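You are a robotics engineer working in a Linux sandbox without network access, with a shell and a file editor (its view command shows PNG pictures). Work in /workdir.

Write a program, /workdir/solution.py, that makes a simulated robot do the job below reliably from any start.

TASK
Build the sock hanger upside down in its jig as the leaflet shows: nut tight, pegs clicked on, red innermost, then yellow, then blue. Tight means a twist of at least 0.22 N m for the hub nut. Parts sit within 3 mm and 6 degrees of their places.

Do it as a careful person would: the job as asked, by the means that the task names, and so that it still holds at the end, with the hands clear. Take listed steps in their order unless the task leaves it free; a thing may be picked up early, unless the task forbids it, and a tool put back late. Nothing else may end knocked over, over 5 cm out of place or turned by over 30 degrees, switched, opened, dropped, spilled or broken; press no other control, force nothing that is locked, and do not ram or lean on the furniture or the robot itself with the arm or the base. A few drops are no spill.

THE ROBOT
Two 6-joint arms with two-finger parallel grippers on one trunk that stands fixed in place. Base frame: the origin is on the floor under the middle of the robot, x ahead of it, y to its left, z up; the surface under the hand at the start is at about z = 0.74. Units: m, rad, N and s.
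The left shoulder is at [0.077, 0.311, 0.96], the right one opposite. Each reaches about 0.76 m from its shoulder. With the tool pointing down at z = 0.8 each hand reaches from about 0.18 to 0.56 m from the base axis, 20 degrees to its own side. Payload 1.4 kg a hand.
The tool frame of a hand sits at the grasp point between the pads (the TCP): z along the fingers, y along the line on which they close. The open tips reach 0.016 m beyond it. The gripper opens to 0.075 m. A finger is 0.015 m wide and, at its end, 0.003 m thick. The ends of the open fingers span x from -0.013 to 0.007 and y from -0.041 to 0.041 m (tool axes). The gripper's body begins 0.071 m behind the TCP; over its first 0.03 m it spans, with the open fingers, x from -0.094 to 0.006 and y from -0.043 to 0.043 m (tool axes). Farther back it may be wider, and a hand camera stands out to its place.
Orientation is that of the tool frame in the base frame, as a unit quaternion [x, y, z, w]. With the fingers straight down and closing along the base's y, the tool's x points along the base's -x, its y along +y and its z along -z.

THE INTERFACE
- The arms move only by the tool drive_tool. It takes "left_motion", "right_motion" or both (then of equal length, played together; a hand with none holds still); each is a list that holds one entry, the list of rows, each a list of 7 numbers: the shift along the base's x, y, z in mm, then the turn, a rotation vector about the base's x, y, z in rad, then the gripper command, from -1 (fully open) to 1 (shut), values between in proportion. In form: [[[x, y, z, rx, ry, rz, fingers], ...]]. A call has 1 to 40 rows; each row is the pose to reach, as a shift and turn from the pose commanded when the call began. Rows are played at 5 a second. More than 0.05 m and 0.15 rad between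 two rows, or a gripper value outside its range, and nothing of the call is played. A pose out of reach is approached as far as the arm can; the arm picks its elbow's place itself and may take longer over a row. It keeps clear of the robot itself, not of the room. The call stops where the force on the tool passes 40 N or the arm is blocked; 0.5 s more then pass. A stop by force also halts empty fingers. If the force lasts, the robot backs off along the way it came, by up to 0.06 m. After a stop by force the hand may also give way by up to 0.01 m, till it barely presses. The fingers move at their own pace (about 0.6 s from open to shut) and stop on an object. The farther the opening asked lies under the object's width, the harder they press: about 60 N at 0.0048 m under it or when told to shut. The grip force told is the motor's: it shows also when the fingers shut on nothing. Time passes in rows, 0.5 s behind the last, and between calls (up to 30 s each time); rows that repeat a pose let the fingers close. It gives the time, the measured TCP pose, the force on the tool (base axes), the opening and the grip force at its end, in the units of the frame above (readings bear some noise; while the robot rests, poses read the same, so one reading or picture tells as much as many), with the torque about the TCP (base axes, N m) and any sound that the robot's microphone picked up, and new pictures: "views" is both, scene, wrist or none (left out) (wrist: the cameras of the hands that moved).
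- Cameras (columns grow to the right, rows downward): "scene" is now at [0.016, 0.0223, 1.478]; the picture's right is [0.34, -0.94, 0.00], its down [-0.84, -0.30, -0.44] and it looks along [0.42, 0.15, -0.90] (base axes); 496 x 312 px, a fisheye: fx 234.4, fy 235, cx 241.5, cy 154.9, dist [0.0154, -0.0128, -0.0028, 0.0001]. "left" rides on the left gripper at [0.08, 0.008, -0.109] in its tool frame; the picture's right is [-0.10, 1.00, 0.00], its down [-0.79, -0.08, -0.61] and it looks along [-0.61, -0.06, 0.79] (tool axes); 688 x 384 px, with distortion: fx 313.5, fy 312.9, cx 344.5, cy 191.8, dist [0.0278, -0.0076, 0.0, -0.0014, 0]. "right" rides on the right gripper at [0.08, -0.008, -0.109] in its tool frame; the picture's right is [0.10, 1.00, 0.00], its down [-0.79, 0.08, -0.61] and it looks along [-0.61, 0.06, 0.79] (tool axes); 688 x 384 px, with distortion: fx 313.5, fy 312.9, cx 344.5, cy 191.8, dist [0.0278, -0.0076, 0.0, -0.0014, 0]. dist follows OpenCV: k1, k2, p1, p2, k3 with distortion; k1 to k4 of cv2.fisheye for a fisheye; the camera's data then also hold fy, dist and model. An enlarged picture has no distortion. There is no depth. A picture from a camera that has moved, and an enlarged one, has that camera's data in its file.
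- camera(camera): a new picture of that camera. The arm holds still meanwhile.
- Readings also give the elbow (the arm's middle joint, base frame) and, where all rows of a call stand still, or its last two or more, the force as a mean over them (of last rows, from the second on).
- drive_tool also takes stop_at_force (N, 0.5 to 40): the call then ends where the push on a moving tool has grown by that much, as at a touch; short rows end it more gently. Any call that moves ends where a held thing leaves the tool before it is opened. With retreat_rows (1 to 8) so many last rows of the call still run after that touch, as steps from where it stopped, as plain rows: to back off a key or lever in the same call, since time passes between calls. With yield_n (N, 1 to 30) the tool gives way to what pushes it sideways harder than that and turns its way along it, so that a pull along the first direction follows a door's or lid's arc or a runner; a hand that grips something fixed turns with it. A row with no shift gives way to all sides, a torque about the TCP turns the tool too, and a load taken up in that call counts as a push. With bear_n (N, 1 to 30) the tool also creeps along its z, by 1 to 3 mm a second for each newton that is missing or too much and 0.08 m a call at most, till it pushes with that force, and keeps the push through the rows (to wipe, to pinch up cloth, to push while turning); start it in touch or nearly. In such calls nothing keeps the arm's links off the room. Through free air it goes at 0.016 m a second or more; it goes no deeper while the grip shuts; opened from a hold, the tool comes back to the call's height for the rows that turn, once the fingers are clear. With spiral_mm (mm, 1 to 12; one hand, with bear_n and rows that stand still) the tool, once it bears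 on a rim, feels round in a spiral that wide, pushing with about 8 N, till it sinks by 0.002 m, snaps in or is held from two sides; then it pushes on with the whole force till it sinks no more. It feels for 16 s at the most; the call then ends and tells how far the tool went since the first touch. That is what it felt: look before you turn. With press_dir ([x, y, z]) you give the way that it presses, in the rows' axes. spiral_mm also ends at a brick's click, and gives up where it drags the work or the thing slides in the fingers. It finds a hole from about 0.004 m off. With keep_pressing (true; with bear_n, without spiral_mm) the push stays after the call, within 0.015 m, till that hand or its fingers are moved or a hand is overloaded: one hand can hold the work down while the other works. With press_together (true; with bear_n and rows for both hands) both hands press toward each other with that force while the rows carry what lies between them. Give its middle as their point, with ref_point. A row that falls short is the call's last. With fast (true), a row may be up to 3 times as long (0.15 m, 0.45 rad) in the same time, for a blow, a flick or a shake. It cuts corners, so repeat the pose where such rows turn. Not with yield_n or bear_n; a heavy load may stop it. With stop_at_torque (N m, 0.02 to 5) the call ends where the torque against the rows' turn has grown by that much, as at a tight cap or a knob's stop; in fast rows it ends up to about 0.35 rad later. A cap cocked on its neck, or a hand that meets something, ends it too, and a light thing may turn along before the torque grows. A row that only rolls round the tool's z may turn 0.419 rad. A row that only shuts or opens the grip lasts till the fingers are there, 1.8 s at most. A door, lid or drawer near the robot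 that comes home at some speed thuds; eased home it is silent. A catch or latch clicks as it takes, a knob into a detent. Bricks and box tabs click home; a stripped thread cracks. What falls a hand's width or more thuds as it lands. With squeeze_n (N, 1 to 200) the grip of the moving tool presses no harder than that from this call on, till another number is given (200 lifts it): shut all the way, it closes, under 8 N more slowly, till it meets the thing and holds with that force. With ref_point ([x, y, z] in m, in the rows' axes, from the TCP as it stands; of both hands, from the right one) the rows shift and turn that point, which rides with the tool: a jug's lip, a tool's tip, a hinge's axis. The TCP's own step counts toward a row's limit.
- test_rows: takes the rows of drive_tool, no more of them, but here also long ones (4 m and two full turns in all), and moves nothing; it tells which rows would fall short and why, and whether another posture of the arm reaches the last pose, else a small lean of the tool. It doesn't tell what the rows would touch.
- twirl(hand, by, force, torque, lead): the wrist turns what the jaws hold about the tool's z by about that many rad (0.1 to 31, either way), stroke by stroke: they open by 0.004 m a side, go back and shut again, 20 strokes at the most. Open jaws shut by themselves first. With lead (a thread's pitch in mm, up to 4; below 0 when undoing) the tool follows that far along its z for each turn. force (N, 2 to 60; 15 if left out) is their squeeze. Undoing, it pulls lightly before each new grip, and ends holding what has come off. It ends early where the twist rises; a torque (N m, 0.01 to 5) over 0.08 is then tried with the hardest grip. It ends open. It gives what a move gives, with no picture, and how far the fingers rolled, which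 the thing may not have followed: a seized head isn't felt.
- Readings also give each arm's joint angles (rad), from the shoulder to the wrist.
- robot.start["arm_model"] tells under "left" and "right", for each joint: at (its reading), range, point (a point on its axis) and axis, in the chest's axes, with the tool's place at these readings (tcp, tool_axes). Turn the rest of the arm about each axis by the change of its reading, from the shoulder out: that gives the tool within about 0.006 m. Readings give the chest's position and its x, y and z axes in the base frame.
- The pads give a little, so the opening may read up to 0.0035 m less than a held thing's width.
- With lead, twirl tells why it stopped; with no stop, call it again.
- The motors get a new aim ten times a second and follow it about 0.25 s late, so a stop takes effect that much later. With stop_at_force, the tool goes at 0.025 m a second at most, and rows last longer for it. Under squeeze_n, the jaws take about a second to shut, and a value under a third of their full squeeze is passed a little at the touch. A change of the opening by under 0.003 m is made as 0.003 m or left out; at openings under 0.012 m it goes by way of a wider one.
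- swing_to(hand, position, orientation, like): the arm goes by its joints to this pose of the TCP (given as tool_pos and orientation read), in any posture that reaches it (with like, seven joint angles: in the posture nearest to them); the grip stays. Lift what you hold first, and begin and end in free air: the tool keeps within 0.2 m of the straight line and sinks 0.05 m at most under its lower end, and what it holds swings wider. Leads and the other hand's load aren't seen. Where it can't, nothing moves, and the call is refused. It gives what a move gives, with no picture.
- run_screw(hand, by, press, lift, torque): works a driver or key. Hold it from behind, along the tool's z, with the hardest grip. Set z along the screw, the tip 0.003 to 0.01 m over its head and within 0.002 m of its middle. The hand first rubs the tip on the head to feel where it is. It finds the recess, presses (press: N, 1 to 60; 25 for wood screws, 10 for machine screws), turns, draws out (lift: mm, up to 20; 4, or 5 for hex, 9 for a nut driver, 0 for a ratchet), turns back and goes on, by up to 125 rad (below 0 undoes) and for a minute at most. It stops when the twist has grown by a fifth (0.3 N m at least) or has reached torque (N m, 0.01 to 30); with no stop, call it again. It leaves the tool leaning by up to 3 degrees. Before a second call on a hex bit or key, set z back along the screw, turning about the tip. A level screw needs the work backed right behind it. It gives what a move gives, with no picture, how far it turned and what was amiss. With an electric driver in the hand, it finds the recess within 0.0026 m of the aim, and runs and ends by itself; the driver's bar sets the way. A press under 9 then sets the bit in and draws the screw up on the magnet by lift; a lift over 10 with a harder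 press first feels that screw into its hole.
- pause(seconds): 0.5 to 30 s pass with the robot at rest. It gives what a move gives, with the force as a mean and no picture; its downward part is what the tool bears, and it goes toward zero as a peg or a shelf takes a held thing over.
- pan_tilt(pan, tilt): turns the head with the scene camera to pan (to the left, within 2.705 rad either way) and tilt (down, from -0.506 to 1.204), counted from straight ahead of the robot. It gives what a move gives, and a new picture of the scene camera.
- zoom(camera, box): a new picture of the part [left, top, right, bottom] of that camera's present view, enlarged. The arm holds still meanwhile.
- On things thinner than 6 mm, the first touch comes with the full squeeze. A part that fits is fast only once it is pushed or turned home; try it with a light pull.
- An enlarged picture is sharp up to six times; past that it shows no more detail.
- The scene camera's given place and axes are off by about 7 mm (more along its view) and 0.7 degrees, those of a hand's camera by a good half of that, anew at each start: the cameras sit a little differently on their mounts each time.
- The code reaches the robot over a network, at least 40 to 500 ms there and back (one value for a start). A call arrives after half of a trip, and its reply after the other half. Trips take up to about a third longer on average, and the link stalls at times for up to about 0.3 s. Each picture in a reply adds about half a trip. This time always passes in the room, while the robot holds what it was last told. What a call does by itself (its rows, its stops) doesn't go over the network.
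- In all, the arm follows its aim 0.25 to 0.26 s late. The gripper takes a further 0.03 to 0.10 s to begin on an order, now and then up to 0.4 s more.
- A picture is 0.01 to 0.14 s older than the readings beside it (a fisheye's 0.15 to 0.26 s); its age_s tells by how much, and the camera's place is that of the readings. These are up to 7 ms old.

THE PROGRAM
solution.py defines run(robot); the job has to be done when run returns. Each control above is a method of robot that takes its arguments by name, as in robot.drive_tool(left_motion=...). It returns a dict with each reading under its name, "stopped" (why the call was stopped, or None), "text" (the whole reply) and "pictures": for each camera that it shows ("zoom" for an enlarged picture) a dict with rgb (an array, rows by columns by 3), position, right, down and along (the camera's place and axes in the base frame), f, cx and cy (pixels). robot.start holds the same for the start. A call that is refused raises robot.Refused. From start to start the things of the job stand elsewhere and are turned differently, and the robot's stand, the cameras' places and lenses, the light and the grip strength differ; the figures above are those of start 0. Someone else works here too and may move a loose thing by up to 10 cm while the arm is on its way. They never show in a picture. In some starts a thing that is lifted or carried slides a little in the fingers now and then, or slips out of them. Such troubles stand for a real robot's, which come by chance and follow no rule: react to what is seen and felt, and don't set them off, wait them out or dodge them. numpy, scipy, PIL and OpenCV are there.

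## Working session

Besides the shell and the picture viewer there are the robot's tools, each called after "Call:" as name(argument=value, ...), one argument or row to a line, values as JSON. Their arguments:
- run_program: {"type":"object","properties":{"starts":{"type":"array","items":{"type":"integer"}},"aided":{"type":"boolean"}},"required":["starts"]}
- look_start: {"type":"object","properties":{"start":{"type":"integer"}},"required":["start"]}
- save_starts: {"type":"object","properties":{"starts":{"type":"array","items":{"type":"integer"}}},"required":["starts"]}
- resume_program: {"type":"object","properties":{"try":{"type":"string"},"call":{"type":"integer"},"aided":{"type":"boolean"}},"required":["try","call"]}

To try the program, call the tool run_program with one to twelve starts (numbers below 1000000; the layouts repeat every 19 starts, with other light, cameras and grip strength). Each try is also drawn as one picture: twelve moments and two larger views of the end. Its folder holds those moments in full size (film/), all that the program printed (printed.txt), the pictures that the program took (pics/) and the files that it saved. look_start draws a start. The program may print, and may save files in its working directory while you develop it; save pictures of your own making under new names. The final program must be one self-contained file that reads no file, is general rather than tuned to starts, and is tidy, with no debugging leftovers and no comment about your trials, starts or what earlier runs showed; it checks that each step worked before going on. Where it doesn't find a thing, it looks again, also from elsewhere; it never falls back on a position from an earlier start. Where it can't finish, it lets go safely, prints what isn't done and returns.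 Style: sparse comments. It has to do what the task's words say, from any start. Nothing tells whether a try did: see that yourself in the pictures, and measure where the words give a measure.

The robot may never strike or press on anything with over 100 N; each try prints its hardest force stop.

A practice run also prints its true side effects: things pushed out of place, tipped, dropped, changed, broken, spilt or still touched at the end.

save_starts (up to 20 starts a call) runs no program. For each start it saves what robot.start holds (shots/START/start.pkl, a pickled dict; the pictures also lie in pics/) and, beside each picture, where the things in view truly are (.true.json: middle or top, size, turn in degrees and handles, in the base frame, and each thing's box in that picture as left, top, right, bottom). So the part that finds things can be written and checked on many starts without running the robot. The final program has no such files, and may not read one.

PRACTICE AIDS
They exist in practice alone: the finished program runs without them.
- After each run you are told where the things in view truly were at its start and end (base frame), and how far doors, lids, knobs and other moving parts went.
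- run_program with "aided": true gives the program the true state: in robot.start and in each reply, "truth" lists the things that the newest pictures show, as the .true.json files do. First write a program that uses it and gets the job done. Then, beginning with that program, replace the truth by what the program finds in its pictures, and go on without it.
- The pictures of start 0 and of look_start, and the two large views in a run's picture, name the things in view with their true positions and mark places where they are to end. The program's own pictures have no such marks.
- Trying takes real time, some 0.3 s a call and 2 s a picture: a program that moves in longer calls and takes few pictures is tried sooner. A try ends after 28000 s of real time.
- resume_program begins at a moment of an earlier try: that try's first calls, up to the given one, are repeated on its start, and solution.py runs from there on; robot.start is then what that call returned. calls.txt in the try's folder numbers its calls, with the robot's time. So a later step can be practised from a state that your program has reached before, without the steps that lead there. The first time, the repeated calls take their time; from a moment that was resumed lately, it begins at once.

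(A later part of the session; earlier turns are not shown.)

```bash
cd /workdir && cat src/c_fit.py src/d_hand.py
```

```text
# ---------------------------------------------------------------- fitting models to pictures

def spread(*sd):
    """A covariance from standard deviations in mm (x, y, z) and degrees (about x, y, z)."""
    return np.diag((np.array(sd, float) * np.repeat([MM, DEG], 3)) ** 2)


def adjoint(T):
    R, (x, y, z) = T[:3, :3], T[:3, 3]
    return np.block([[R, np.array([[0, -z, y], [z, 0, -x], [-y, x, 0]]) @ R], [np.zeros((3, 3)), R]])


def moved_spread(cov, T):
    """The covariance of a pose error, restated from the frame T into its parent frame."""
    A = adjoint(T)
    return A @ cov @ A.T


EXACT = spread(*[0.01] * 6)


class Body:
    """Models that move as one. Without cov it is fixed; a riding body is placed in the camera's frame."""

    def __init__(self, parts, T, cov=None, rides=False, weight=1.0):
        self.parts = parts if isinstance(parts, list) else [(parts, np.eye(4))]
        self.T, self.prior, self.cov, self.rides, self.weight = T, T, cov, rides, weight
        self.match = self.seen = 0.0

    def in_camera(self, camera):
        return self.T if self.rides else inv(camera) @ self.T


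def unhidden(X, placed):
    """Which points (camera frame) no model hides."""
    free = np.ones(len(X), bool)
    ray, far = unit(X), np.linalg.norm(X, axis=1)
    for model, T in placed:
        c = apply(T, model.centre)
        near = free & (np.linalg.norm(np.cross(ray, c), axis=1) < model.radius) & (far > ray @ c - model.radius)
        if near.any():
            back = inv(T)
            free[near] = ~model.hides(back[:3, 3], apply(back, X[near]))
    return free


def edge_points(picture, camera, bodies):
    """For each body the edge points in view: place and tangent in its own frame, and length."""
    placed = [(m, b.in_camera(camera) @ T) for b in bodies for m, T in b.parts]
    found = []
    for b in bodies:
        rows = [np.zeros((0, 7))]
        for m, T in b.parts if b.weight else ():
            M = b.in_camera(camera) @ T
            i = m.outline(inv(M)[:3, 3])
            X = apply(M, m.X[i])
            i = i[(X[:, 2] > 0.03) & picture.holds(picture.project(X), 3)]
            i = i[unhidden(apply(M, m.X[i]), placed)]
            rows.append(np.c_[apply(T, m.X[i]), m.tangent[i] @ T[:3, :3].T, m.length[i]])
        found.append(np.vstack(rows))
    return found


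def project_edges(picture, M, rows):
    X = apply(M, rows[:, :3])
    uv = picture.project(X)
    along = (picture.project(X + 1e-4 * rows[:, 3:6] @ M[:3, :3].T) - uv) / 1e-4
    weight = np.minimum(1.5, np.linalg.norm(along, axis=1) * rows[:, 6] / 6)
    return X, uv, unit(along)[:, ::-1] * [-1, 1], weight


def fit(pictures, camera, camera_cov, bodies, reaches=(10, 7, 5, 4, 3, 3), expected=None):
    """Moves the camera and the free bodies so that their edges meet those in the pictures."""
    free = [b for b in bodies if b.cov is not None]
    start = [camera if expected is None else expected] + [b.prior for b in free]
    prior = block_diag(*[np.linalg.inv(c) for c in [camera_cov] + [b.cov for b in free]])
    n = len(prior)
    for k, reach in enumerate(reaches):
        if k % 3 == 0:
            points = [edge_points(p, camera, bodies) for p in pictures]
        rows = [np.zeros((0, n + 4))]
        for picture, per_body in zip(pictures, points):
            px = max(3, int(reach * min(1, picture.f[0] / 600) ** 0.7))
            for j, (b, edges) in enumerate(zip(bodies, per_body)):
                if not len(edges):
                    continue
                M = b.in_camera(camera)
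                X, uv, normal, length = project_edges(picture, M, edges)
                offset, sure = picture.nearest_edges(uv, normal, px)
                G = np.stack([((picture.project(X + 1e-5 * e) - uv) * normal).sum(1) for e in np.eye(3)], 1) / 1e-5
                J = np.zeros((len(X), n))
                if not b.rides:
                    J[:, :6] = -np.c_[G, np.cross(X, G)]
                if b.cov is not None:
                    at, G = 6 + 6 * free.index(b), G @ M[:3, :3]
                    J[:, at:at + 6] = np.c_[G, np.cross(edges[:, :3], G)]
                rows.append(np.c_[J, offset, sure, length * picture.holds(uv, 2), np.full(len(X), j)])
        rows = np.vstack(rows)
        J, (offset, sure, length, owner) = rows[:, :n], rows[:, n:].T
        weight = sure * length * np.array([b.weight for b in bodies])[owner.astype(int)] / 2.5
        back = np.concatenate([untwist(inv(T) @ T0) for T, T0 in zip([camera] + [b.T for b in free], start)])
        x = np.zeros(n)
        for scale in reach * np.array([0.5, 0.35, 0.25, 0.2, 0.2]):
            w = weight / (1 + ((offset - J @ x) / scale) ** 2) ** 1.5
            info = (J.T * w) @ J + prior
            x = np.linalg.solve(info, (J.T * w) @ offset + prior @ back)
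        camera = camera @ twist(x[:6])
        for i, b in enumerate(free):
            b.T = b.T @ twist(x[6 + 6 * i:12 + 6 * i])
    cov = np.linalg.inv(info)
    good = sure * length * np.exp(-((offset - J @ x) / 1.3) ** 2)
    for j, b in enumerate(bodies):
        b.seen = length[owner == j].sum()
        b.match = good[owner == j].sum() / max(b.seen, 1)
    for i, b in enumerate(free):
        b.post = cov[6 + 6 * i:12 + 6 * i, 6 + 6 * i:12 + 6 * i]
    return camera, cov[:6, :6]


def slide(picture, camera, bodies, targets, span):
    """The turn of the camera that best lays the targets' edges on the picture's, within span pixels."""
    found = [project_edges(picture, b.in_camera(camera), e)
             for b, e in zip(bodies, edge_points(picture, camera, bodies)) if b in targets and len(e)]
    if not found:
        return np.eye(4)
    _, uv, normal, weight = (np.concatenate(c) for c in zip(*found))
    maps = np.pad(picture.oriented(), ((0, 0), (span + 2, span + 2), (span + 2, span + 2)), constant_values=0.15)
    way = np.round(np.arctan2(normal[:, 1], normal[:, 0]) / np.pi * 8).astype(int) % 8
    score = np.zeros((2 * span + 1,) * 2, np.float32)
    for (u, v), k, w in zip(np.round(uv).astype(int) + 2, way, weight):
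        score += w * maps[k, v:v + 2 * span + 1, u:u + 2 * span + 1]
    grid = np.arange(-span, span + 1) / span
    score = cv2.GaussianBlur(score, (0, 0), 1.5) * (1 - 0.1 * (grid[:, None] ** 2 + grid ** 2))
    step = np.array(cv2.minMaxLoc(score)[3]) - span
    a, b = unit(picture.rays([uv.mean(0), uv.mean(0) + step]))
    return turn(*np.cross(b, a))


# ---------------------------------------------------------------- an arm with its hand and camera

JOINTS = [0, 1, 3, 4, 5, 6]
STIFFNESS = np.array([80., 80., 80., 10., 10., 10.])
JOINT_LEVERS = np.array([.45, .45, .35, .28, .25, .22])
PARKED = np.array([-1.3, 0.09, 1.6, 1.42, np.pi / 2, 0])
SUBSETS = [np.array([k >> j & 1 for j in range(6)], bool) for k in range(64)]
FULL_OPEN = 0.075


class Trouble(Exception):
    pass


class Lost(Trouble):
    """A thing is not where it should be."""


class Chain:
    """The arm's geometry as its motors read it."""

    def __init__(self, start, side):
        m = start['arm_model'][side]
        chest = pose(start['chest position'], Rotation.from_matrix(np.array(start['chest axes']).T).as_matrix())
        self.at = np.array(m['at'])[JOINTS]
        self.low, self.high = np.array(m['range'])[JOINTS].T
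        self.points = apply(chest, np.array(m['point'])[JOINTS])
        self.axes = unit(np.array(m['axis'])[JOINTS] @ chest[:3, :3].T)
        self.tool = chest @ pose(m['tcp'], Rotation.from_matrix(np.array(m['tool_axes']).T).as_matrix())

    def forward(self, q):
        """The tool's pose, and each joint's point and axis."""
        R, t = np.eye(3), np.zeros(3)
        points, axes = np.empty((6, 3)), np.empty((6, 3))
        for k, (p, a) in enumerate(zip(self.points, self.axes)):
            points[k], axes[k] = R @ p + t, R @ a
            R = R @ cv2.Rodrigues(a * (q[k] - self.at[k]))[0]
            t = points[k] - R @ p
        return pose(t, R) @ self.tool, points, axes

    def jacobian(self, q, point=None):
        T, points, axes = self.forward(q)
        return T, np.vstack([np.cross(axes, (T[:3, 3] if point is None else point) - points).T, axes.T])

    def inverse(self, goal, seed=None):
        if seed is None:
            away, now = goal[:3, 3] - 0.17 * goal[:3, 2] - self.points[0], np.cross(self.axes[1], UP)
            swing = wrap(np.arctan2(away[1], away[0]) - np.arctan2(now[1], now[0]))
            seed = np.array([self.at[0] + swing * self.axes[0, 2], 0.6, 1.2, 0.9, np.pi / 2, 0])
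            T, _, axes = self.forward(seed)
            seed[5] = np.arctan2(np.cross(T[:3, 1], goal[:3, 1]) @ axes[5], T[:3, 1] @ goal[:3, 1])
        q, scale = np.array(seed, float), np.repeat([1, 0.2], 3)
        for _ in range(25):
            T, J = self.jacobian(q)
            miss = scale * np.r_[goal[:3, 3] - T[:3, 3], cv2.Rodrigues(goal[:3, :3] @ T[:3, :3].T)[0][:, 0]]
            if np.abs(miss).max() < 2e-5:
                q[5] = wrap(q[5])
                return q
            J = J * scale[:, None]
            step = np.linalg.solve(J.T @ J + 1e-6 * np.eye(6), J.T @ miss)
            q += step * min(1, 0.5 / np.abs(step).max())
        return None

    def slack(self, q):
        """How far the joints are from their ends, and the arm from full stretch."""
        return min((q - self.low).min(), (self.high - q).min(), q[2] - 0.33)


class Hand:
    # The calibration: joint offsets, their local changes, play, sag, the camera's mount and the base.
    OFFSET, LOCAL, PLAY, SAG, MOUNT, BASE = (slice(k, k + 6) for k in range(0, 36, 6))
    LOCAL_SD = 0.002

    def __init__(self, robot, side):
        self.robot, self.side = robot, side
        self.chain = Chain(robot.start, side)
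        self.q = self.chain.at.copy()
        self.read(robot.start)
        self.aim = self.q.copy()
        self.grip, self.held = -1.0, None
        first = Picture(robot.start['pictures'][side])
        self.optics = np.array([first.w, first.h]), first.f, first.c
        self.told_lens = inv(self.reading) @ first.told
        self.lens = self.told_lens
        self.x = np.zeros(36)
        self.x[self.PLAY] = 0.002
        self.P = np.diag(np.r_[0.012, 0.015, 0.015, 0.045, 0.04, 0.04, [self.LOCAL_SD] * 6, [0.002] * 6, [0.04] * 6,
                               [0.001] * 3, [0.008] * 3, 0.01, 0.01, 0.004, 0.004, 0.004, 0.012] ** 2)
        self.side_of_play = np.zeros(6)
        self.lead = np.array([[7, 24, 14, 16, 14, 13], [-7, -23, -21, -15, -14, -14]]) * 1e-3

    def read(self, reply):
        side = self.side
        self.reply = reply
        self.reading = pose(reply[side + '_tool_pos'], Rotation.from_quat(reply[side + '_orientation']).as_matrix())
        self.opening = reply[side + '_opening']
        self.force = np.array(reply[side + '_force'])
        q = np.array(reply[side + '_joint angles'])[JOINTS]
        T, J = self.chain.jacobian(q)
        miss = np.r_[self.reading[:3, 3] - T[:3, 3], rotvec(self.reading @ inv(T))]
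        weight = np.repeat([30., 0.7], 3)
        self.before, self.q = self.q, q + np.linalg.solve((J.T * weight) @ J + np.eye(6), (J.T * weight) @ miss)

    def take(self, reply):
        self.read(reply)
        moved = self.q - self.before
        self.side_of_play = np.clip(self.side_of_play - moved / 0.003, -1, 1)
        keep = np.ones(36)
        keep[self.LOCAL] = np.exp(-np.abs(moved) / 0.1 - np.abs(moved).max() / 0.5 - 0.02)
        self.x *= keep
        self.P = self.P * np.outer(keep, keep) + np.diag((1 - keep ** 2) * self.LOCAL_SD ** 2)

    def moments(self, q):
        T, points, axes = self.chain.forward(q)
        return (np.cross(apply(T, [-0.04, 0, -0.09]) - points, -UP) * axes).sum(1)

    def bent(self, q):
        x = self.x
        return x[self.OFFSET] + x[self.LOCAL] + x[self.PLAY] * self.side_of_play + x[self.SAG] * self.moments(q)

    def flange(self):
        return self.lens @ twist(self.x[self.MOUNT]) @ inv(self.lens)

    def tool(self, q=None):
        """Where the fingers truly are."""
        q = self.q if q is None else q
        return twist(self.x[self.BASE]) @ self.chain.forward(q + self.bent(q))[0] @ self.flange()

    def solve(self, goal, seed=None, slack=0.04):
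        q = self.chain.inverse(inv(twist(self.x[self.BASE])) @ goal @ inv(self.flange()), seed)
        if q is None:
            return None
        q = q - self.bent(q - self.bent(q))
        return q if self.chain.slack(q) >= slack else None

    def camera(self):
        """The camera's pose, and its derivatives by the calibration."""
        T = self.tool() @ self.lens
        _, points, axes = self.chain.forward(self.q + self.bent(self.q))
        into = adjoint(inv(T))
        J = into @ np.vstack([np.cross(points, axes).T, axes.T])
        return T, np.hstack([J, J, J * self.side_of_play, J * self.moments(self.q), np.eye(6), into])

    def camera_spread(self):
        H = self.camera()[1]
        return H @ self.P @ H.T + spread(0.1, 0.1, 0.1, 0.02, 0.02, 0.02)

    def learn(self, seen, cov):
        """Takes over a camera pose that was fitted with camera_spread() as its prior."""
        prior = self.camera_spread()
        gain = self.P @ self.camera()[1].T @ np.linalg.inv(prior)
        for _ in range(3):
            self.x += gain @ untwist(inv(self.camera()[0]) @ seen)
        self.P -= gain @ (prior - cov) @ gain.T
        self.P = (self.P + self.P.T) / 2

    def parts(self, opening=None):
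        half = (self.opening if opening is None else opening) / 2
        return [(FINGERS[s], shift(y=s * half)) for s in (1, -1)] + [(PALM, np.eye(4))]

    def picture(self, around=None, zoom=1.0):
        """The whole view, or an enlargement around a point of the camera's frame."""
        if around is None:
            return Picture(self.robot.camera(camera=self.side)['pictures'][self.side])
        size, f, c = self.optics
        half = size / 2 / zoom
        centre = np.clip(around[:2] / around[2] * f + c, half, size - half)
        corners = [int(v) for v in (*np.ceil(centre - half), *(centre + half))]
        return Picture(self.robot.zoom(camera=self.side, box=corners)['pictures']['zoom'])

    # ------------------------------------------------------------ moving

    def play(self, aims, **options):
        """Plays joint aims as rows; returns why the robot stopped, or None."""
        steps, last, T0 = [], self.aim, self.chain.forward(self.aim)[0]
        for q in aims:
            q = np.clip(q, self.chain.low + 0.004, self.chain.high - 0.004)
            T = self.chain.forward(q)[0]
            n = 1 + int(max(np.linalg.norm(T[:3, 3] - T0[:3, 3]) / 0.044, np.linalg.norm(rotvec(T @ inv(T0))) / 0.135))
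            steps += [last + (q - last) * (k + 1) / n for k in range(n)]
            last, T0 = q, T
        for k in range(0, len(steps), 40):
            T0 = self.chain.forward(self.aim)[0]
            poses = [self.chain.forward(q)[0] for q in steps[k:k + 40]]
            rows = [[*((T[:3, 3] - T0[:3, 3]) / MM).tolist(), *rotvec(T @ inv(T0)).tolist(), self.grip] for T in poses]
            reply = self.robot.drive_tool(**{self.side + '_motion': [rows]}, views='none', **options)
            self.take(reply)
            self.aim = steps[k:k + 40][-1]
            trace(self, steps[k:k + 40], options)  # DEBUG
            if reply['stopped'] or 'out of reach' in reply['text']:
                log('STOP', reply['stopped'], [l for l in reply['text'].split('\n') if 'reach' in l])  # DEBUG
                self.rest_here()
                self.check_load()
                return reply['stopped'] or 'out of reach'
            self.check_load()
        return None

    def check_load(self):
        if self.held and self.opening < min(self.held.grasp.width / 2, 5 * MM):
            name, self.held = self.held.name, None
            raise Lost(f'the {name} slipped out of the fingers')

    def rest_here(self):
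        """A stop of either arm leaves both with aims of their own; this gives one a known aim again."""
        self.aim = np.clip(self.q, self.chain.low + 0.01, self.chain.high - 0.01)
        T = self.chain.forward(self.aim)[0]
        try:
            self.take(self.robot.swing_to(hand=self.side, position=T[:3, 3].tolist(), like=np.insert(self.aim, 2, 0).tolist(),
                                          orientation=Rotation.from_matrix(T[:3, :3]).as_quat().tolist()))
        except self.robot.Refused:
            log('swing refused')  # DEBUG
            pass

    def leading(self, way):
        """What to add to an aim so that friction lets the joints arrive: they go the way given, or stay."""
        return np.where(way > 0, self.lead[0], np.where(way < 0, self.lead[1], self.lead.mean(0)))

    def follow(self, path, pace=0.035, push=None, **options):
        """Goes along joint way points, pace metres to a row, slower at both ends; a push at the TCP lasts."""
        path = np.array([self.q] + list(path))
        length = np.r_[0, np.cumsum(np.linalg.norm(np.diff(path, axis=0) * JOINT_LEVERS, axis=1) + 1e-9)]
        n = max(2, int(np.ceil(length[-1] / pace)) + 2)
        speed = np.minimum(np.minimum(np.arange(n) + 1.5, np.arange(n)[::-1] + 1.0), 3)
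        at = np.cumsum(speed) / speed.sum() * length[-1]
        qs = np.array([np.interp(at, length, column) for column in path.T]).T
        aims, way, anchor = [], np.zeros(6), self.q.copy()
        for q in qs:
            going = np.abs(q - anchor) > 0.003
            way[going], anchor[going] = np.sign(q - anchor)[going], q[going]
            aims.append(q + self.leading(way) + (0 if push is None else self.pressing(q, self.tool(q)[:3, 3], push)))
        if push is not None:
            return self.play(aims + aims[-1:], **options)
        stopped = self.play(aims + [aims[-1], qs[-1] + self.leading(0 * way)], **options)
        if not stopped and length[-1] > 0.06:
            sure = np.abs(qs[-1] - qs[-3]) > 0.01
            for j in np.flatnonzero(sure):
                self.lead[int(way[j] < 0), j] += 0.25 * np.clip(qs[-1, j] - self.q[j], -0.008, 0.008)
        return stopped

    def line(self, *goals, step=0.01):
        """Joint way points of straight moves of the tool, or None."""
        q, path = self.q, []
        for start, goal in zip((self.tool(),) + goals, goals):
            change = untwist(inv(start) @ goal)
            n = 1 + int(max(np.linalg.norm(change[:3]) / step, np.linalg.norm(change[3:]) / 0.1))
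            for k in range(n):
                q = self.solve(start @ twist(change * (k + 1) / n), q, slack=-0.02)
                if q is None:
                    return None
                path.append(q)
        return path

    def raised(self, q, by):
        """A joint pose with the tool about so much higher; it may lean differently."""
        goal, weight = self.chain.forward(q)[0][:3, 3] + by * UP, np.repeat([1, 0.02], 3)[:, None]
        for part in (0.5, 1, 1):
            T, J = self.chain.jacobian(q)
            q = q + part * np.linalg.solve(J.T @ (J * weight) + 0.003 * np.eye(6), J[:3].T @ (goal - T[:3, 3]))
            q = np.clip(q, self.chain.low + 0.02, self.chain.high - 0.02)
        return q

    def align(self, point, goal, tolerance, tries=14):
        """Brings a frame that rides on the tool to the goal, moving the fewest joints that will do.

        The tolerances are mm along, and degrees about, the goal's axes."""
        scale = 1 / (np.array(tolerance) * np.repeat([MM, DEG], 3))
        scatter = np.array([1.2, 4, 4, 2, 1.5, 1.5]) * 1e-3
        extra = np.zeros((2, 6))
        for attempt in range(tries + 1):
            T = self.tool() @ point
            miss = -untwist(inv(goal) @ T) * scale
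            if np.abs(miss).max() < 1 or attempt == tries:
                break
            J = self.chain.jacobian(self.q + self.bent(self.q), apply(inv(twist(self.x[self.BASE])), T[:3, 3]))[1]
            J = np.vstack([goal[:3, :3].T @ J[:3], goal[:3, :3].T @ J[3:]]) * scale[:, None]
            best = None
            for subset in SUBSETS[1:]:
                A = J[:, subset]
                change = np.linalg.solve(A.T @ A + 100 * np.eye(subset.sum()), A.T @ miss)
                cost = ((miss - A @ change) ** 2).sum() + ((A * scatter[subset]) ** 2).sum() * 0.35
                if best is None or cost < best[0]:
                    best = cost, subset, change
            change = np.zeros(6)
            change[best[1]] = best[2]
            way, down = np.sign(change), (change < 0) * 1
            slack = np.abs(self.x[self.PLAY] * (self.side_of_play + way))
            aim = self.q + change + way * slack
            push = self.leading(way) + way * extra[down, range(6)]
            rest = self.leading(0 * way)
            if self.play([aim + rest + 0.8 * (push - rest), aim + push, aim + push, aim + rest]):
                return False
            short = np.clip((aim - self.q) * way, -0.004, 0.004)
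            stuck = best[1] & (np.abs(self.q - self.before) < 0.0006)
            extra[down, range(6)] += np.where(stuck, 0.12 * np.abs(push - rest), 0.5 * short)
            extra = np.minimum(extra, 0.012)
        self.nudges = attempt  # DEBUG
        return np.abs(miss).max() < 1.5

    def sinking(self, point):
        """The way that a point goes, for each metre that it sinks, when only the shoulder moves; and the shoulder's turn."""
        way = self.chain.jacobian(self.q + self.bent(self.q), apply(inv(twist(self.x[self.BASE])), point))[1][:3, 1]
        return way / -way[2], 1 / -way[2]

    def pressing(self, q, point, force):
        """What to add to an aim so that the arm pushes with a force at a point."""
        J = self.chain.jacobian(q + self.bent(q), apply(inv(twist(self.x[self.BASE])), point))[1]
        return J[:3].T @ force / STIFFNESS

    def relax(self):
        self.play([self.q + self.leading(np.zeros(6))] * 2)

    def push(self, goal, point, force, rows=5, hold=2):
        """Goes straight to the goal while a push at a point grows to the force; the push lasts."""
        path = self.line(goal, step=0.004)
        if path is None:
            raise Trouble('a pose is out of reach')
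        change = path[-1] - self.q
        lead = self.leading(np.where(np.abs(change) > 0.004, change, 0))
        first, load = self.aim - self.q, self.pressing(path[-1], point, force)
        qs = np.array([self.q] + path)
        aims = []
        for part in np.linspace(0, 1, max(rows, len(path)) + 1)[1:]:
            q = np.array([np.interp(part, np.linspace(0, 1, len(qs)), column) for column in qs.T])
            aims.append(q + lead + (first - lead) * (1 - part) ** 2 + load * part)
        return self.play(aims + aims[-1:] * hold)

    def set_grip(self, opening, **options):
        self.grip = float(np.clip(1 - 2 * opening / FULL_OPEN, -1, 1))
        return self.play([self.aim] * 2, **options)
```

```bash
cd /workdir && cat src/e_find.py src/f_plan.py
```

```text
# ---------------------------------------------------------------- finding things on the table

TABLE = 0.74
REGION = 0.10, 0.90, -0.85, 0.85
PAINTS = {'table': (0, 0), 'wood': (0.28, 0.42), 'yellow': (0.2, 1.15), 'red': (1.25, 0.15), 'blue': (-0.35, -0.45),
          'teal': (-0.45, 0.04)}
PEG_COLOURS = ['red', 'yellow', 'blue']
ON_TABLE = spread(15, 15, 0.3, 0.2, 0.2, 10)
ALONE = np.eye(4)


def resting(model, x=0., y=0.):
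    """The part, tipped so many degrees, with its middle over the origin and its lowest point at z = 0."""
    R = turn(x=x * DEG) @ turn(y=y * DEG)
    corners = apply(R, model.corners)
    return pose(-np.r_[(corners.min(0) + corners.max(0))[:2] / 2, corners[:, 2].min()]) @ R


class Kind:
    """A sort of thing: its shape and paints, and the ways it can lie, each with the yaw after which it repeats."""

    def __init__(self, name, model, paints, rests, extras=()):
        self.name, self.model, self.paints = name, model, paints
        self.rests = [(resting(model, x, y), period * DEG) for x, y, period in rests]
        self.parts = [(model, ALONE)] + list(extras)


KINDS = {k.name: k for k in [
    Kind('jig', JIG, ['wood'], [(0, 0, 180)]),
    Kind('rack', RACK, ['wood'] + PEG_COLOURS, [(0, 0, 180)], [(PEG, T) for T in RACK_PLACES]),
    Kind('hook', HOOK, ['teal'], [(-80, 0, 360), (80, 0, 360)]),
    Kind('hub', HUB, ['teal'], [(0, 0, 90), (180, 0, 90)]),
    Kind('nut', NUT, ['teal'], [(0, 0, 1), (180, 0, 1)]),
    Kind('arm', ARM, ['white'], [(0, 0, 360), (90, 0, 360), (-90, 0, 360)]),
    *[Kind(c + ' peg', PEG, [c], [(0, 0, 180), (90, 0, 360)]) for c in PEG_COLOURS]]}
PARTS = {'hook': 1, 'hub': 1, 'arm': 4, 'nut': 1, 'red peg': 4, 'yellow peg': 4, 'blue peg': 4}


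def from_above(pictures, camera, size=1.25 * MM):
    """One picture, as if looking straight down, out of several that were taken from one spot."""
    x0, x1, y0, y1 = REGION
    rows, columns = np.mgrid[:int((x1 - x0) / size), :int((y1 - y0) / size)]
    ground = np.c_[x1 - rows.ravel() * size, y1 - columns.ravel() * size, np.full(rows.size, TABLE)]
    X = apply(inv(camera), ground)
    rgb, depth = np.zeros((*rows.shape, 3), np.uint8), np.zeros(rows.shape)
    for p in pictures:
        uv = p.project(X).reshape(*rows.shape, 2)
        inside = np.minimum(uv, [p.w - 1, p.h - 1] - uv).min(2) * (X[:, 2] > 0.6 * np.linalg.norm(X, axis=1) - 0.2).reshape(rows.shape)
        better = inside > depth
        rgb[better], depth[better] = p.sample(p.rgb, uv)[better], inside[better]
    x, y, z = camera[:3, 3]
    view = Picture(dict(rgb=rgb, position=(x, y, z), right=(0, -1, 0), down=(-1, 0, 0), along=(0, 0, -1),
                        f=(z - TABLE) / size, cx=(y1 - y) / size, cy=(x1 - x) / size))
    view.covered = depth > 0
    view.middle = (np.abs(ground[:, :2] - [0.42, 0]) < [0.2, 0.62]).all(1).reshape(rows.shape)
    return view


def paint_map(picture, middle):
    """The paint of each pixel, as masks by name, judged against the colour of the table's middle."""
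    tone = np.log(picture.soft + 8)
    tone = tone - np.median(tone[middle & (picture.rgb.max(2) > 50)], axis=0)
    hue = tone[..., :2] - tone[..., 1:]
    nearest = np.argmin([((hue - p) ** 2).sum(2) for p in PAINTS.values()], axis=0)
    masks = {name: nearest == k for k, name in enumerate(PAINTS)}
    grey, neutral = tone.mean(2), np.abs(hue - 0.06).max(2) < 0.15
    behind = cv2.medianBlur(np.clip(160 + 80 * grey, 0, 255).astype(np.uint8), 61) / 80 - 2
    masks['pale'] = neutral & (grey > 0.35)
    masks['white'] = neutral & (grey > np.minimum(behind, 0.25) + 0.27)
    masks['table'] &= ~masks['pale'] & (np.abs(hue).max(2) < 0.1) & (grey > -0.55)
    return masks


def shadow(picture, camera, parts, T, corner=(0, 0), shape=None, scale=1.0):
    """The pixels that the parts cover, in the picture or in a window of it."""
    mask = np.zeros(shape or (picture.h, picture.w), np.uint8)
    for model, offset in parts:
        X = apply(inv(camera) @ T @ offset, model.corners)
        uv, k = np.clip((picture.project(X) - corner) * 8 * scale, -1e5, 1e5).astype(np.int32), 0
        for solid in model.solids:
            if X[k:k + len(solid), 2].min() > 0.01:
                cv2.fillConvexPoly(mask, cv2.convexHull(uv[k:k + len(solid)]), 1, shift=3)
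            k += len(solid)
    return mask


def grown(mask, pixels):
    return cv2.dilate(mask.astype(np.uint8), cv2.getStructuringElement(cv2.MORPH_ELLIPSE, (2 * pixels + 1,) * 2))


def square(side):
    return np.ones((side, side), np.uint8)


def largest(mask):
    count, labels = cv2.connectedComponents(mask)
    return (labels == 1 + np.bincount(labels.ravel(), minlength=count + 1)[1:].argmax()).astype(np.uint8)


def filled(mask):
    return cv2.fillConvexPoly(np.zeros_like(mask), cv2.convexHull(cv2.findNonZero(mask)), 1) if mask.any() else mask


def hole_darkness(picture, camera, T):
    """How much darker an arm is at its hole than on either side of it."""
    at = [picture.project(apply(inv(camera) @ T, circle(1.2, 12, ARM_HOLE + x, 0, 6) * MM)) for x in (0, -7, 7)]
    hole, *sides = (picture.sample(picture.tone, uv[None]).mean() for uv in at)
    return min(sides) - hole


class Survey:
    """A view from above, and what has been made out in it."""

    def __init__(self, pictures, camera):
        self.view = view = from_above(pictures, camera)
        self.camera = view.told
        self.masks = paint_map(view, view.middle)
        self.bare = largest(cv2.morphologyEx(self.masks['table'].astype(np.uint8), cv2.MORPH_OPEN, square(5)))
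        self.top = filled(self.bare | self.masks['table'] & view.middle)
        self.taken = ~view.covered
        self.bodies = []
        self.explain([(LEDGE, ALONE)], ALONE)

    def register(self, jig):
        """Corrects the camera by the jig, a body; returns the correction."""
        before = self.camera
        self.camera = fit([self.view], before, spread(7, 7, 9, 0.7, 0.7, 0.7), [jig] + self.bodies)[0]
        return self.camera @ inv(before)

    def explain(self, parts, T):
        self.taken |= grown(shadow(self.view, self.camera, parts, T), 2) > 0
        self.bodies.append(Body(parts, T, weight=0))

    def ground(self, uv, height=0.0):
        rays = self.view.rays(uv) @ self.camera[:3, :3].T
        return self.camera[:3, 3] + rays * (TABLE + height - self.camera[2, 3]) / rays[:, 2:]

    def board(self):
        """The two ends of the leaflet's foot, or None."""
        sheet = largest(cv2.morphologyEx(self.masks['pale'].astype(np.uint8), cv2.MORPH_CLOSE, square(7)) & self.top)
        if sheet.sum() < 4000:
            return None
        sheet = largest(cv2.morphologyEx(filled(sheet) & ~self.bare, cv2.MORPH_OPEN, square(29)))
        if sheet.sum() < 4000:
            return None
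        self.taken |= (grown(filled(sheet), 3) > 0) & ~self.paint(KINDS['rack'])
        corners = self.ground(np.argwhere(sheet)[:, ::-1])
        return np.array([corners[np.argmin(corners[:, 0] - side * 0.5 * corners[:, 1])] for side in (1, -1)])

    def paint(self, kind):
        return np.any([self.masks[p] for p in kind.paints], axis=0)

    def seeds(self, kind, radius):
        """Pixels around which enough of the kind's paint is left unexplained."""
        free = (self.paint(kind) & ~self.taken & (grown(self.top, 25) > 0)).astype(np.uint8)
        area = self.outline(kind, flat(0.45, 0, TABLE, 0) @ kind.rests[0][0])[1].sum()
        count, labels, stats, centres = cv2.connectedComponentsWithStats(cv2.morphologyEx(free, cv2.MORPH_CLOSE, square(5)))
        found = []
        for k in 1 + np.argsort(-stats[1:, cv2.CC_STAT_AREA])[:8]:
            if stats[k, cv2.CC_STAT_AREA] > 0.25 * area:
                found.append(centres[k])
                pixels = np.argwhere(labels == k)[:, ::-1].astype(np.float32)
                if np.linalg.norm(pixels - centres[k], axis=1).max() > 1.35 * radius + 5 and len(pixels) > 1.2 * area:
                    parts = min(6, 2 + int(len(pixels) / area))
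                    found += list(cv2.kmeans(pixels, parts, None, (cv2.TERM_CRITERIA_MAX_ITER, 10, 0), 1, cv2.KMEANS_PP_CENTERS)[2])
        return [tuple(int(v) for v in seed) for seed in found]

    def outline(self, kind, T, *window):
        """Masks of what the thing covers and of where its paint must show: of an arm, only the top is bright."""
        whole = shadow(self.view, self.camera, kind.parts, T, *window)
        if kind.model is not ARM:
            return whole, whole
        return whole, whole & shadow(self.view, self.camera, kind.parts, shift(z=0.012) @ T, *window)

    def guesses(self, kind, seed, radius, rest, period):
        """Poses near the seed whose outline is filled with the kind's paint, best first."""
        value = np.where(self.paint(kind), 1, -1).astype(np.float32)
        value[self.taken] = 0
        k = 2 if radius > 55 else 1
        half, span = (int(1.25 * radius) + 35) // k, (radius // 2 + 10) // k
        value = cv2.getRectSubPix(cv2.blur(value, (2 * k - 1,) * 2), (2 * k * (half + span) + 1,) * 2, seed)[::k, ::k]
        spot, found = self.ground([seed], 0.015)[0], []
        for yaw in np.arange(0, period - 1e-6, min(6 * DEG, 0.006 / kind.model.radius)):
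            T = flat(spot[0], spot[1], TABLE, yaw) @ rest
            whole, inside = self.outline(kind, T, np.array(seed) - k * half, (2 * half + 1,) * 2, 1 / k)
            around = grown(whole, 1 + 4 // k) - grown(whole, 1)
            template = (inside / inside.sum() - around / around.sum()).astype(np.float32) / 2
            _, score, _, at = cv2.minMaxLoc(cv2.matchTemplate(value, template, cv2.TM_CCORR))
            step = np.diff(self.ground([seed, seed + k * (np.array(at) - span)], 0.015), axis=0)[0]
            found.append((score, pose(step) @ T))
        return sorted(found, key=lambda g: -g[0])

    def rate(self, kind, T):
        """Fits the kind near T; returns how well paint and edges agree, and the pose."""
        rest = inv(flat(*T[:2, 3], TABLE, 0)) @ T
        body = Body([(m, rest @ offset) for m, offset in kind.parts], T @ inv(rest), ON_TABLE)
        reaches = (12, 9, 6, 4, 3, 3) if kind.model is JIG else (7, 5, 4, 3, 3)
        fit([self.view], self.camera, EXACT, [body] + self.bodies, reaches)
        T = body.T @ rest
        whole, inside = self.outline(kind, T)
        around, paint = (grown(whole, 5) - grown(whole, 2) > 0) & ~self.taken, self.paint(kind)
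        core = cv2.erode(inside, square(3)) > 0
        shown = core & ~self.taken
        if shown.sum() <= 0.35 * core.sum():
            return 0, T
        rim = (grown(whole, 1) - whole).sum() / 6
        edges = 0.65 + 0.5 * np.tanh((body.match - 0.35) * body.seen / rim)
        score = (paint[shown].mean() - paint[around].sum() / max(1, around.sum())) * edges
        if kind.model is ARM and lean_of(T) < 0.3:
            score += 0.3 * np.clip(hole_darkness(self.view, self.camera, T), 0, 0.7)
        return score, T

    def confirms(self, kind, T):
        score, seen = self.rate(kind, T)
        log(f'  confirm {kind.name} {score:.2f}', mmdeg(untwist(inv(T) @ seen)))  # DEBUG
        there = score > 0.55 and np.linalg.norm(apply(T, kind.model.corners) - apply(seen, kind.model.corners), axis=1).mean() < 8 * MM
        if there:
            self.explain(kind.parts, seen)
        return there

    def edge_score(self, kind, T):
        body = Body(kind.parts, T)
        edges = edge_points(self.view, self.camera, [body])[0]
        if not len(edges):
            return 0
        _, uv, normal, weight = project_edges(self.view, body.in_camera(self.camera), edges)
        way = np.round(np.arctan2(normal[:, 1], normal[:, 0]) / np.pi * 8).astype(int) % 8
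        u, v = np.round(uv).astype(int).T
        maps = self.view.oriented()
        return max(maps[way, v + j, u + i] @ weight for i in (-2, 0, 2) for j in (-2, 0, 2)) / weight.sum()

    def find(self, wanted):
        """Looks for so many things of each kind; returns (kind, pose) pairs."""
        wanted, options, found = {kind: n for kind, n in wanted.items() if n > 0}, [], []
        for kind in wanted:
            radius = int(kind.model.radius * self.view.f[0] / (self.camera[2, 3] - TABLE))
            for seed in self.seeds(kind, radius):
                for k, (rest, period) in enumerate(kind.rests):
                    guesses = self.guesses(kind, seed, radius, rest, period)[:12]
                    guesses = [(s + self.edge_score(kind, T), T) for s, T in guesses if s > max(0.4, guesses[0][0] - 0.15)]
                    tried = []
                    for _, T in sorted(guesses, key=lambda g: -g[0]):
                        if len(tried) < 2 and all(np.linalg.norm(rotvec(inv(T) @ U)) > 15 * DEG for U in tried):
                            tried.append(T)
                    if tried and kind.model is ARM:
                        tried[1:] = [tried[0] @ inv(rest) @ turn(z=np.pi) @ rest]
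                        slid = [T @ shift(x=x * MM) for T in tried for x in range(-70, 71, 2)]
                        tried += [max(slid, key=partial(hole_darkness, self.view, self.camera))] * (k == 0)
                    for T in tried:
                        score, T = self.rate(kind, T)
                        options.append((score - 0.04 * (k > 0), T, kind))
        self.options = options  # DEBUG
        for score, T, kind in sorted(options, key=lambda o: -o[0]):
            inside = shadow(self.view, self.camera, kind.parts, T) > 0
            if wanted[kind] and score > 0.5 and self.taken[inside].mean() < 0.6:
                wanted[kind] -= 1
                found.append((kind, T))
                log(f'  found {kind.name} {T[:2, 3] / MM} yaw {yaw_of(T) / DEG:.0f} lean {lean_of(T) / DEG:.0f} score {score:.2f}')  # DEBUG
                self.explain(kind.parts, T)
        return found

    def peg_colour(self, T):
        """The paint of the peg that stands at T, or None."""
        top = apply(inv(self.camera) @ T, box(-3, 3, -3, 3, 55, 68) * MM)
        u, v = np.round(self.view.project(top)).astype(int).T
        votes = [self.masks[c][v, u].mean() for c in PEG_COLOURS]
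        return PEG_COLOURS[np.argmax(votes)] if max(votes) > 0.5 else None


# ---------------------------------------------------------------- keeping clear

CELL = 2 * MM
MAP_CORNER, MAP_SHAPE = np.array([-0.1, -0.9]), (550, 900)
SNUG, CLOSE, WIDE = 2.5 * MM, 8 * MM, 17 * MM
CRUISE = 0.11


def skin(solids, spacing):
    """Points spread over the surfaces of convex solids."""
    points = []
    for solid in solids:
        for a, b, c in solid[ConvexHull(solid).simplices]:
            n = 1 + int(2 * max(np.linalg.norm(b - a), np.linalg.norm(c - a), np.linalg.norm(c - b)) / spacing)
            u, v = np.array([(i, j) for i in range(n + 1) for j in range(n + 1 - i)]).T / n
            points.append(a + np.outer(u, b - a) + np.outer(v, c - a))
    points = np.vstack([np.vstack(solids)] + points)
    return points[np.unique(np.round(points / spacing), axis=0, return_index=True)[1]]


FINGER_SKIN = {s: skin(m.solids, 5 * MM) for s, m in FINGERS.items()}
PALM_SKIN = skin(PALM.solids + [s * MM for s in (box(66, 96, -22, 22, -126, -94), box(0, 80, -14, 14, -140, -112),
                                                 lathe([(42, -140), (42, -215)], -44, 0, 12))], 14 * MM)


def hand_skin(opening):
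    return np.vstack([FINGER_SKIN[s] + [0, s * opening / 2, 0] for s in (1, -1)] + [PALM_SKIN])


def raise_heights(heights, solid):
    planes = ConvexHull(solid).equations
    low = np.clip(((solid.min(0)[:2] - MAP_CORNER) / CELL).astype(int), 0, MAP_SHAPE)
    high = np.clip(((solid.max(0)[:2] - MAP_CORNER) / CELL).astype(int) + 2, 0, MAP_SHAPE)
    window = heights[low[0]:high[0], low[1]:high[1]]
    cells = (np.moveaxis(np.indices(window.shape), 0, 2) + low) * CELL + MAP_CORNER
    nz = np.where(np.abs(planes[:, 2]) < 1e-4, 1e-4, planes[:, 2])
    z = -(cells @ planes[:, :2].T + planes[:, 3] - 0.5 * CELL * np.hypot(planes[:, 0], planes[:, 1])) / nz
    top, bottom = z[..., nz > 0].min(2), z[..., nz < 0].max(2)
    np.maximum(window, np.where(top > bottom, np.minimum(top, solid[:, 2].max()), 0), out=window)


class Room:
    """The height of whatever stands at each spot of the table."""

    def __init__(self, solids):
        heights = np.full(MAP_SHAPE, TABLE)
        for solid in solids:
            raise_heights(heights, solid)
        self.maps = {}
        for margin, over in ((SNUG, 0.8 * MM), (CLOSE, CLOSE), (WIDE, 1.3 * WIDE)):
            disc = cv2.getStructuringElement(cv2.MORPH_ELLIPSE, (2 * int(round(margin / CELL)) + 1,) * 2)
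            self.maps[margin] = cv2.dilate(heights.astype(np.float32), disc) + over

    def depth(self, points, margin):
        """How far the points would have to rise to keep the margin."""
        i, j = np.clip(((points[:, :2] - MAP_CORNER) / CELL + 0.5).astype(int), 0, np.array(MAP_SHAPE) - 1).T
        return (self.maps[margin][i, j] - points[:, 2]).max()

    def route(self, hand, goal, points):
        """Joint way points to the goal on which the points, riding on the tool, stay clear; or None."""
        start = hand.q
        fixed = inv(hand.chain.forward(goal + hand.bent(goal))[0]) @ inv(twist(hand.x[hand.BASE])) @ hand.tool(goal)
        base, bend = twist(hand.x[hand.BASE]), hand.bent(goal)
        spots = [hand.tool(q)[:2, 3] for q in (start, goal)]

        def clear(q, floor, near):
            T = base @ hand.chain.forward(q + bend)[0] @ fixed
            X = apply(T, points)
            ends = min(np.linalg.norm((q - e) * JOINT_LEVERS) for e in (start, goal))
            aside = min(np.linalg.norm(T[:2, 3] - spot) for spot in spots)
            return (X[:, 2].min() > TABLE + min(floor, 1.5 * (aside - 0.04))
                    and self.depth(X, WIDE if ends > 3.5 * near else CLOSE if ends > near else SNUG) < 0)

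        def passable(path, *care):
            for a, b in zip(path, path[1:]):
                n = 2 + int(np.linalg.norm((b - a) * JOINT_LEVERS) / 0.008)
                if not all(clear(q, *care) for q in a + np.outer(rng.permutation(n) + 0.5, b - a) / n):
                    return False
            return True

        lifts, rng = (0, 0.03, 0.06, 0.1, 0.15, 0.22), np.random.default_rng(1)
        ups, downs = ([hand.raised(q, lift) for lift in lifts] for q in (start, goal))
        paths = [[start, up, down, goal] for up, down in product(ups, downs)]
        for _ in range(300):
            via = hand.raised(start + (goal - start) * rng.uniform(0.2, 0.8) + rng.normal(0, 0.2, 6), rng.uniform(0, 0.2))
            if hand.chain.slack(via) > 0.01:
                paths.append([start, ups[rng.integers(4)], via, downs[rng.integers(4)], goal])
        paths.sort(key=lambda p: np.linalg.norm(np.diff(p, axis=0) * JOINT_LEVERS, axis=1).sum() + 0.1 * len(p))
        cares = (CRUISE, 0.015), (CRUISE, 0.04), (0, 0.04), (0, 0.1)
        return next((p[1:] for care in cares for p in paths if passable(p, *care)), None)


# ---------------------------------------------------------------- ways to hold the parts

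class Grasp:
    """The tool's pose in a part's frame, the width between the pads, and how much wider they open (mm)."""

    def __init__(self, T, width, spare, cost):
        self.T, self.width, self.cost = T, width * MM, cost
        self.opening = min(FULL_OPEN, (width + spare) * MM)

    def fits(self, model):
        return all(model.distance(apply(self.T, hand_skin(w))).min() > 0.7 * MM for w in (self.width + 3 * MM, self.opening))


def fan(at, bearing, width, depth, tilts, spare=14, cost=0.0, roll=0):
    """Grasps that lean about a closing line through `at`, which lies `depth` from the tips (mm and degrees)."""
    frame = pose(np.array(at) * MM) @ turn(x=roll * DEG) @ turn(z=(bearing - 90) * DEG)
    return [Grasp(frame @ turn(y=np.pi + tilt * DEG) @ shift(z=(depth - 16) * MM), width, spare, cost + (tilt / 50) ** 2)
            for tilt in tilts]


TILTS = np.arange(-60, 61, 7.5)
ARM_SPOTS = (-38, 0), (-10, 0.2), (20, 0.6), (45, 1.0)
GRASPS = {
    HOOK: [g for a, side in product(np.arange(-60, 61, 15), (0, 180))
           for g in fan((0, 0, 21), a + side, 8, 6, np.arange(-90, 91, 7.5), spare=16, cost=(a * DEG) ** 2)],
    HUB: fan((0, 0, 10), 45, 64, 4.5, TILTS),
    NUT: fan((0, 0, 13.5), 0, 32, 6, TILTS, spare=18),
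    ARM: [g for (x, cost), side in product(ARM_SPOTS, (90, -90)) for g in fan((x, 0, 8), side, 14, 3, TILTS, cost=cost)],
    PEG: fan((0, 0, 55), 0, 14, 8, TILTS) + fan((0, 0, 56), 90, 12, 8, TILTS, cost=0.3)}
GRASPS = {model: [g for g in grasps if g.fits(model)] for model, grasps in GRASPS.items()}
# These only serve to lay a part down elsewhere.
MAKESHIFTS = {
    ARM: [g for x, side, roll in product((-65, -45, 0, 45, 60), (90, -90), (-15, -6, 6, 15))
          for g in fan((x, 0, 9.5), side, 14, 2.5, TILTS, spare=12, cost=abs(roll) / 15 + abs(x) / 50, roll=roll)]
    + [g for x, side, roll in product((-42, 2, 47), (90, -90), (-90, 90))
       for g in fan((x, np.sign(roll) * -2, 6), side, 12, 3, TILTS[::2], cost=abs(x) / 50, roll=roll)]}
SYMMETRY = {HOOK: 1, HUB: 4, NUT: 24, ARM: 1, PEG: 2}
SKINS = {model: skin(model.solids, 4 * MM) for model in GRASPS}


def alike(model, T):
    return [T @ turn(z=-2 * np.pi * k / SYMMETRY[model]) for k in range(SYMMETRY[model])]


def station(hand, room, T, grasp, model, rise=0.03, slack=0.06):
    """Whether the hand can work with the part at T: returns a cost and the height of a clear approach, or None."""
    tool = T @ grasp.T
    if tool[2, 2] > -0.3:
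        return None
    empty = hand_skin(grasp.opening)
    q = hand.solve(tool, slack=slack) if room.depth(apply(tool, empty), SNUG) < (0 if slack else 1.5 * MM) else None
    if q is None:
        return None
    loaded = np.vstack([apply(tool, empty), apply(T, SKINS[model])])
    height = max(rise, room.depth(loaded, CLOSE) + 0.012)
    hemmed = height > 0.14
    if hemmed:
        height = rise
    above = hand.solve(shift(z=height) @ tool, q, slack=slack / 2)
    if above is None:
        return None
    left = min(hand.chain.slack(q), hand.chain.slack(above) + 0.03)
    upper = apply(tool, empty[empty[:, 2] < -0.02])
    tight = room.depth(upper, CLOSE) > 0, room.depth(upper, WIDE) > 0
    return 0.12 / (left + 0.05) + 0.8 * tight[0] + 0.2 * tight[1] + 3 * hemmed, height
```

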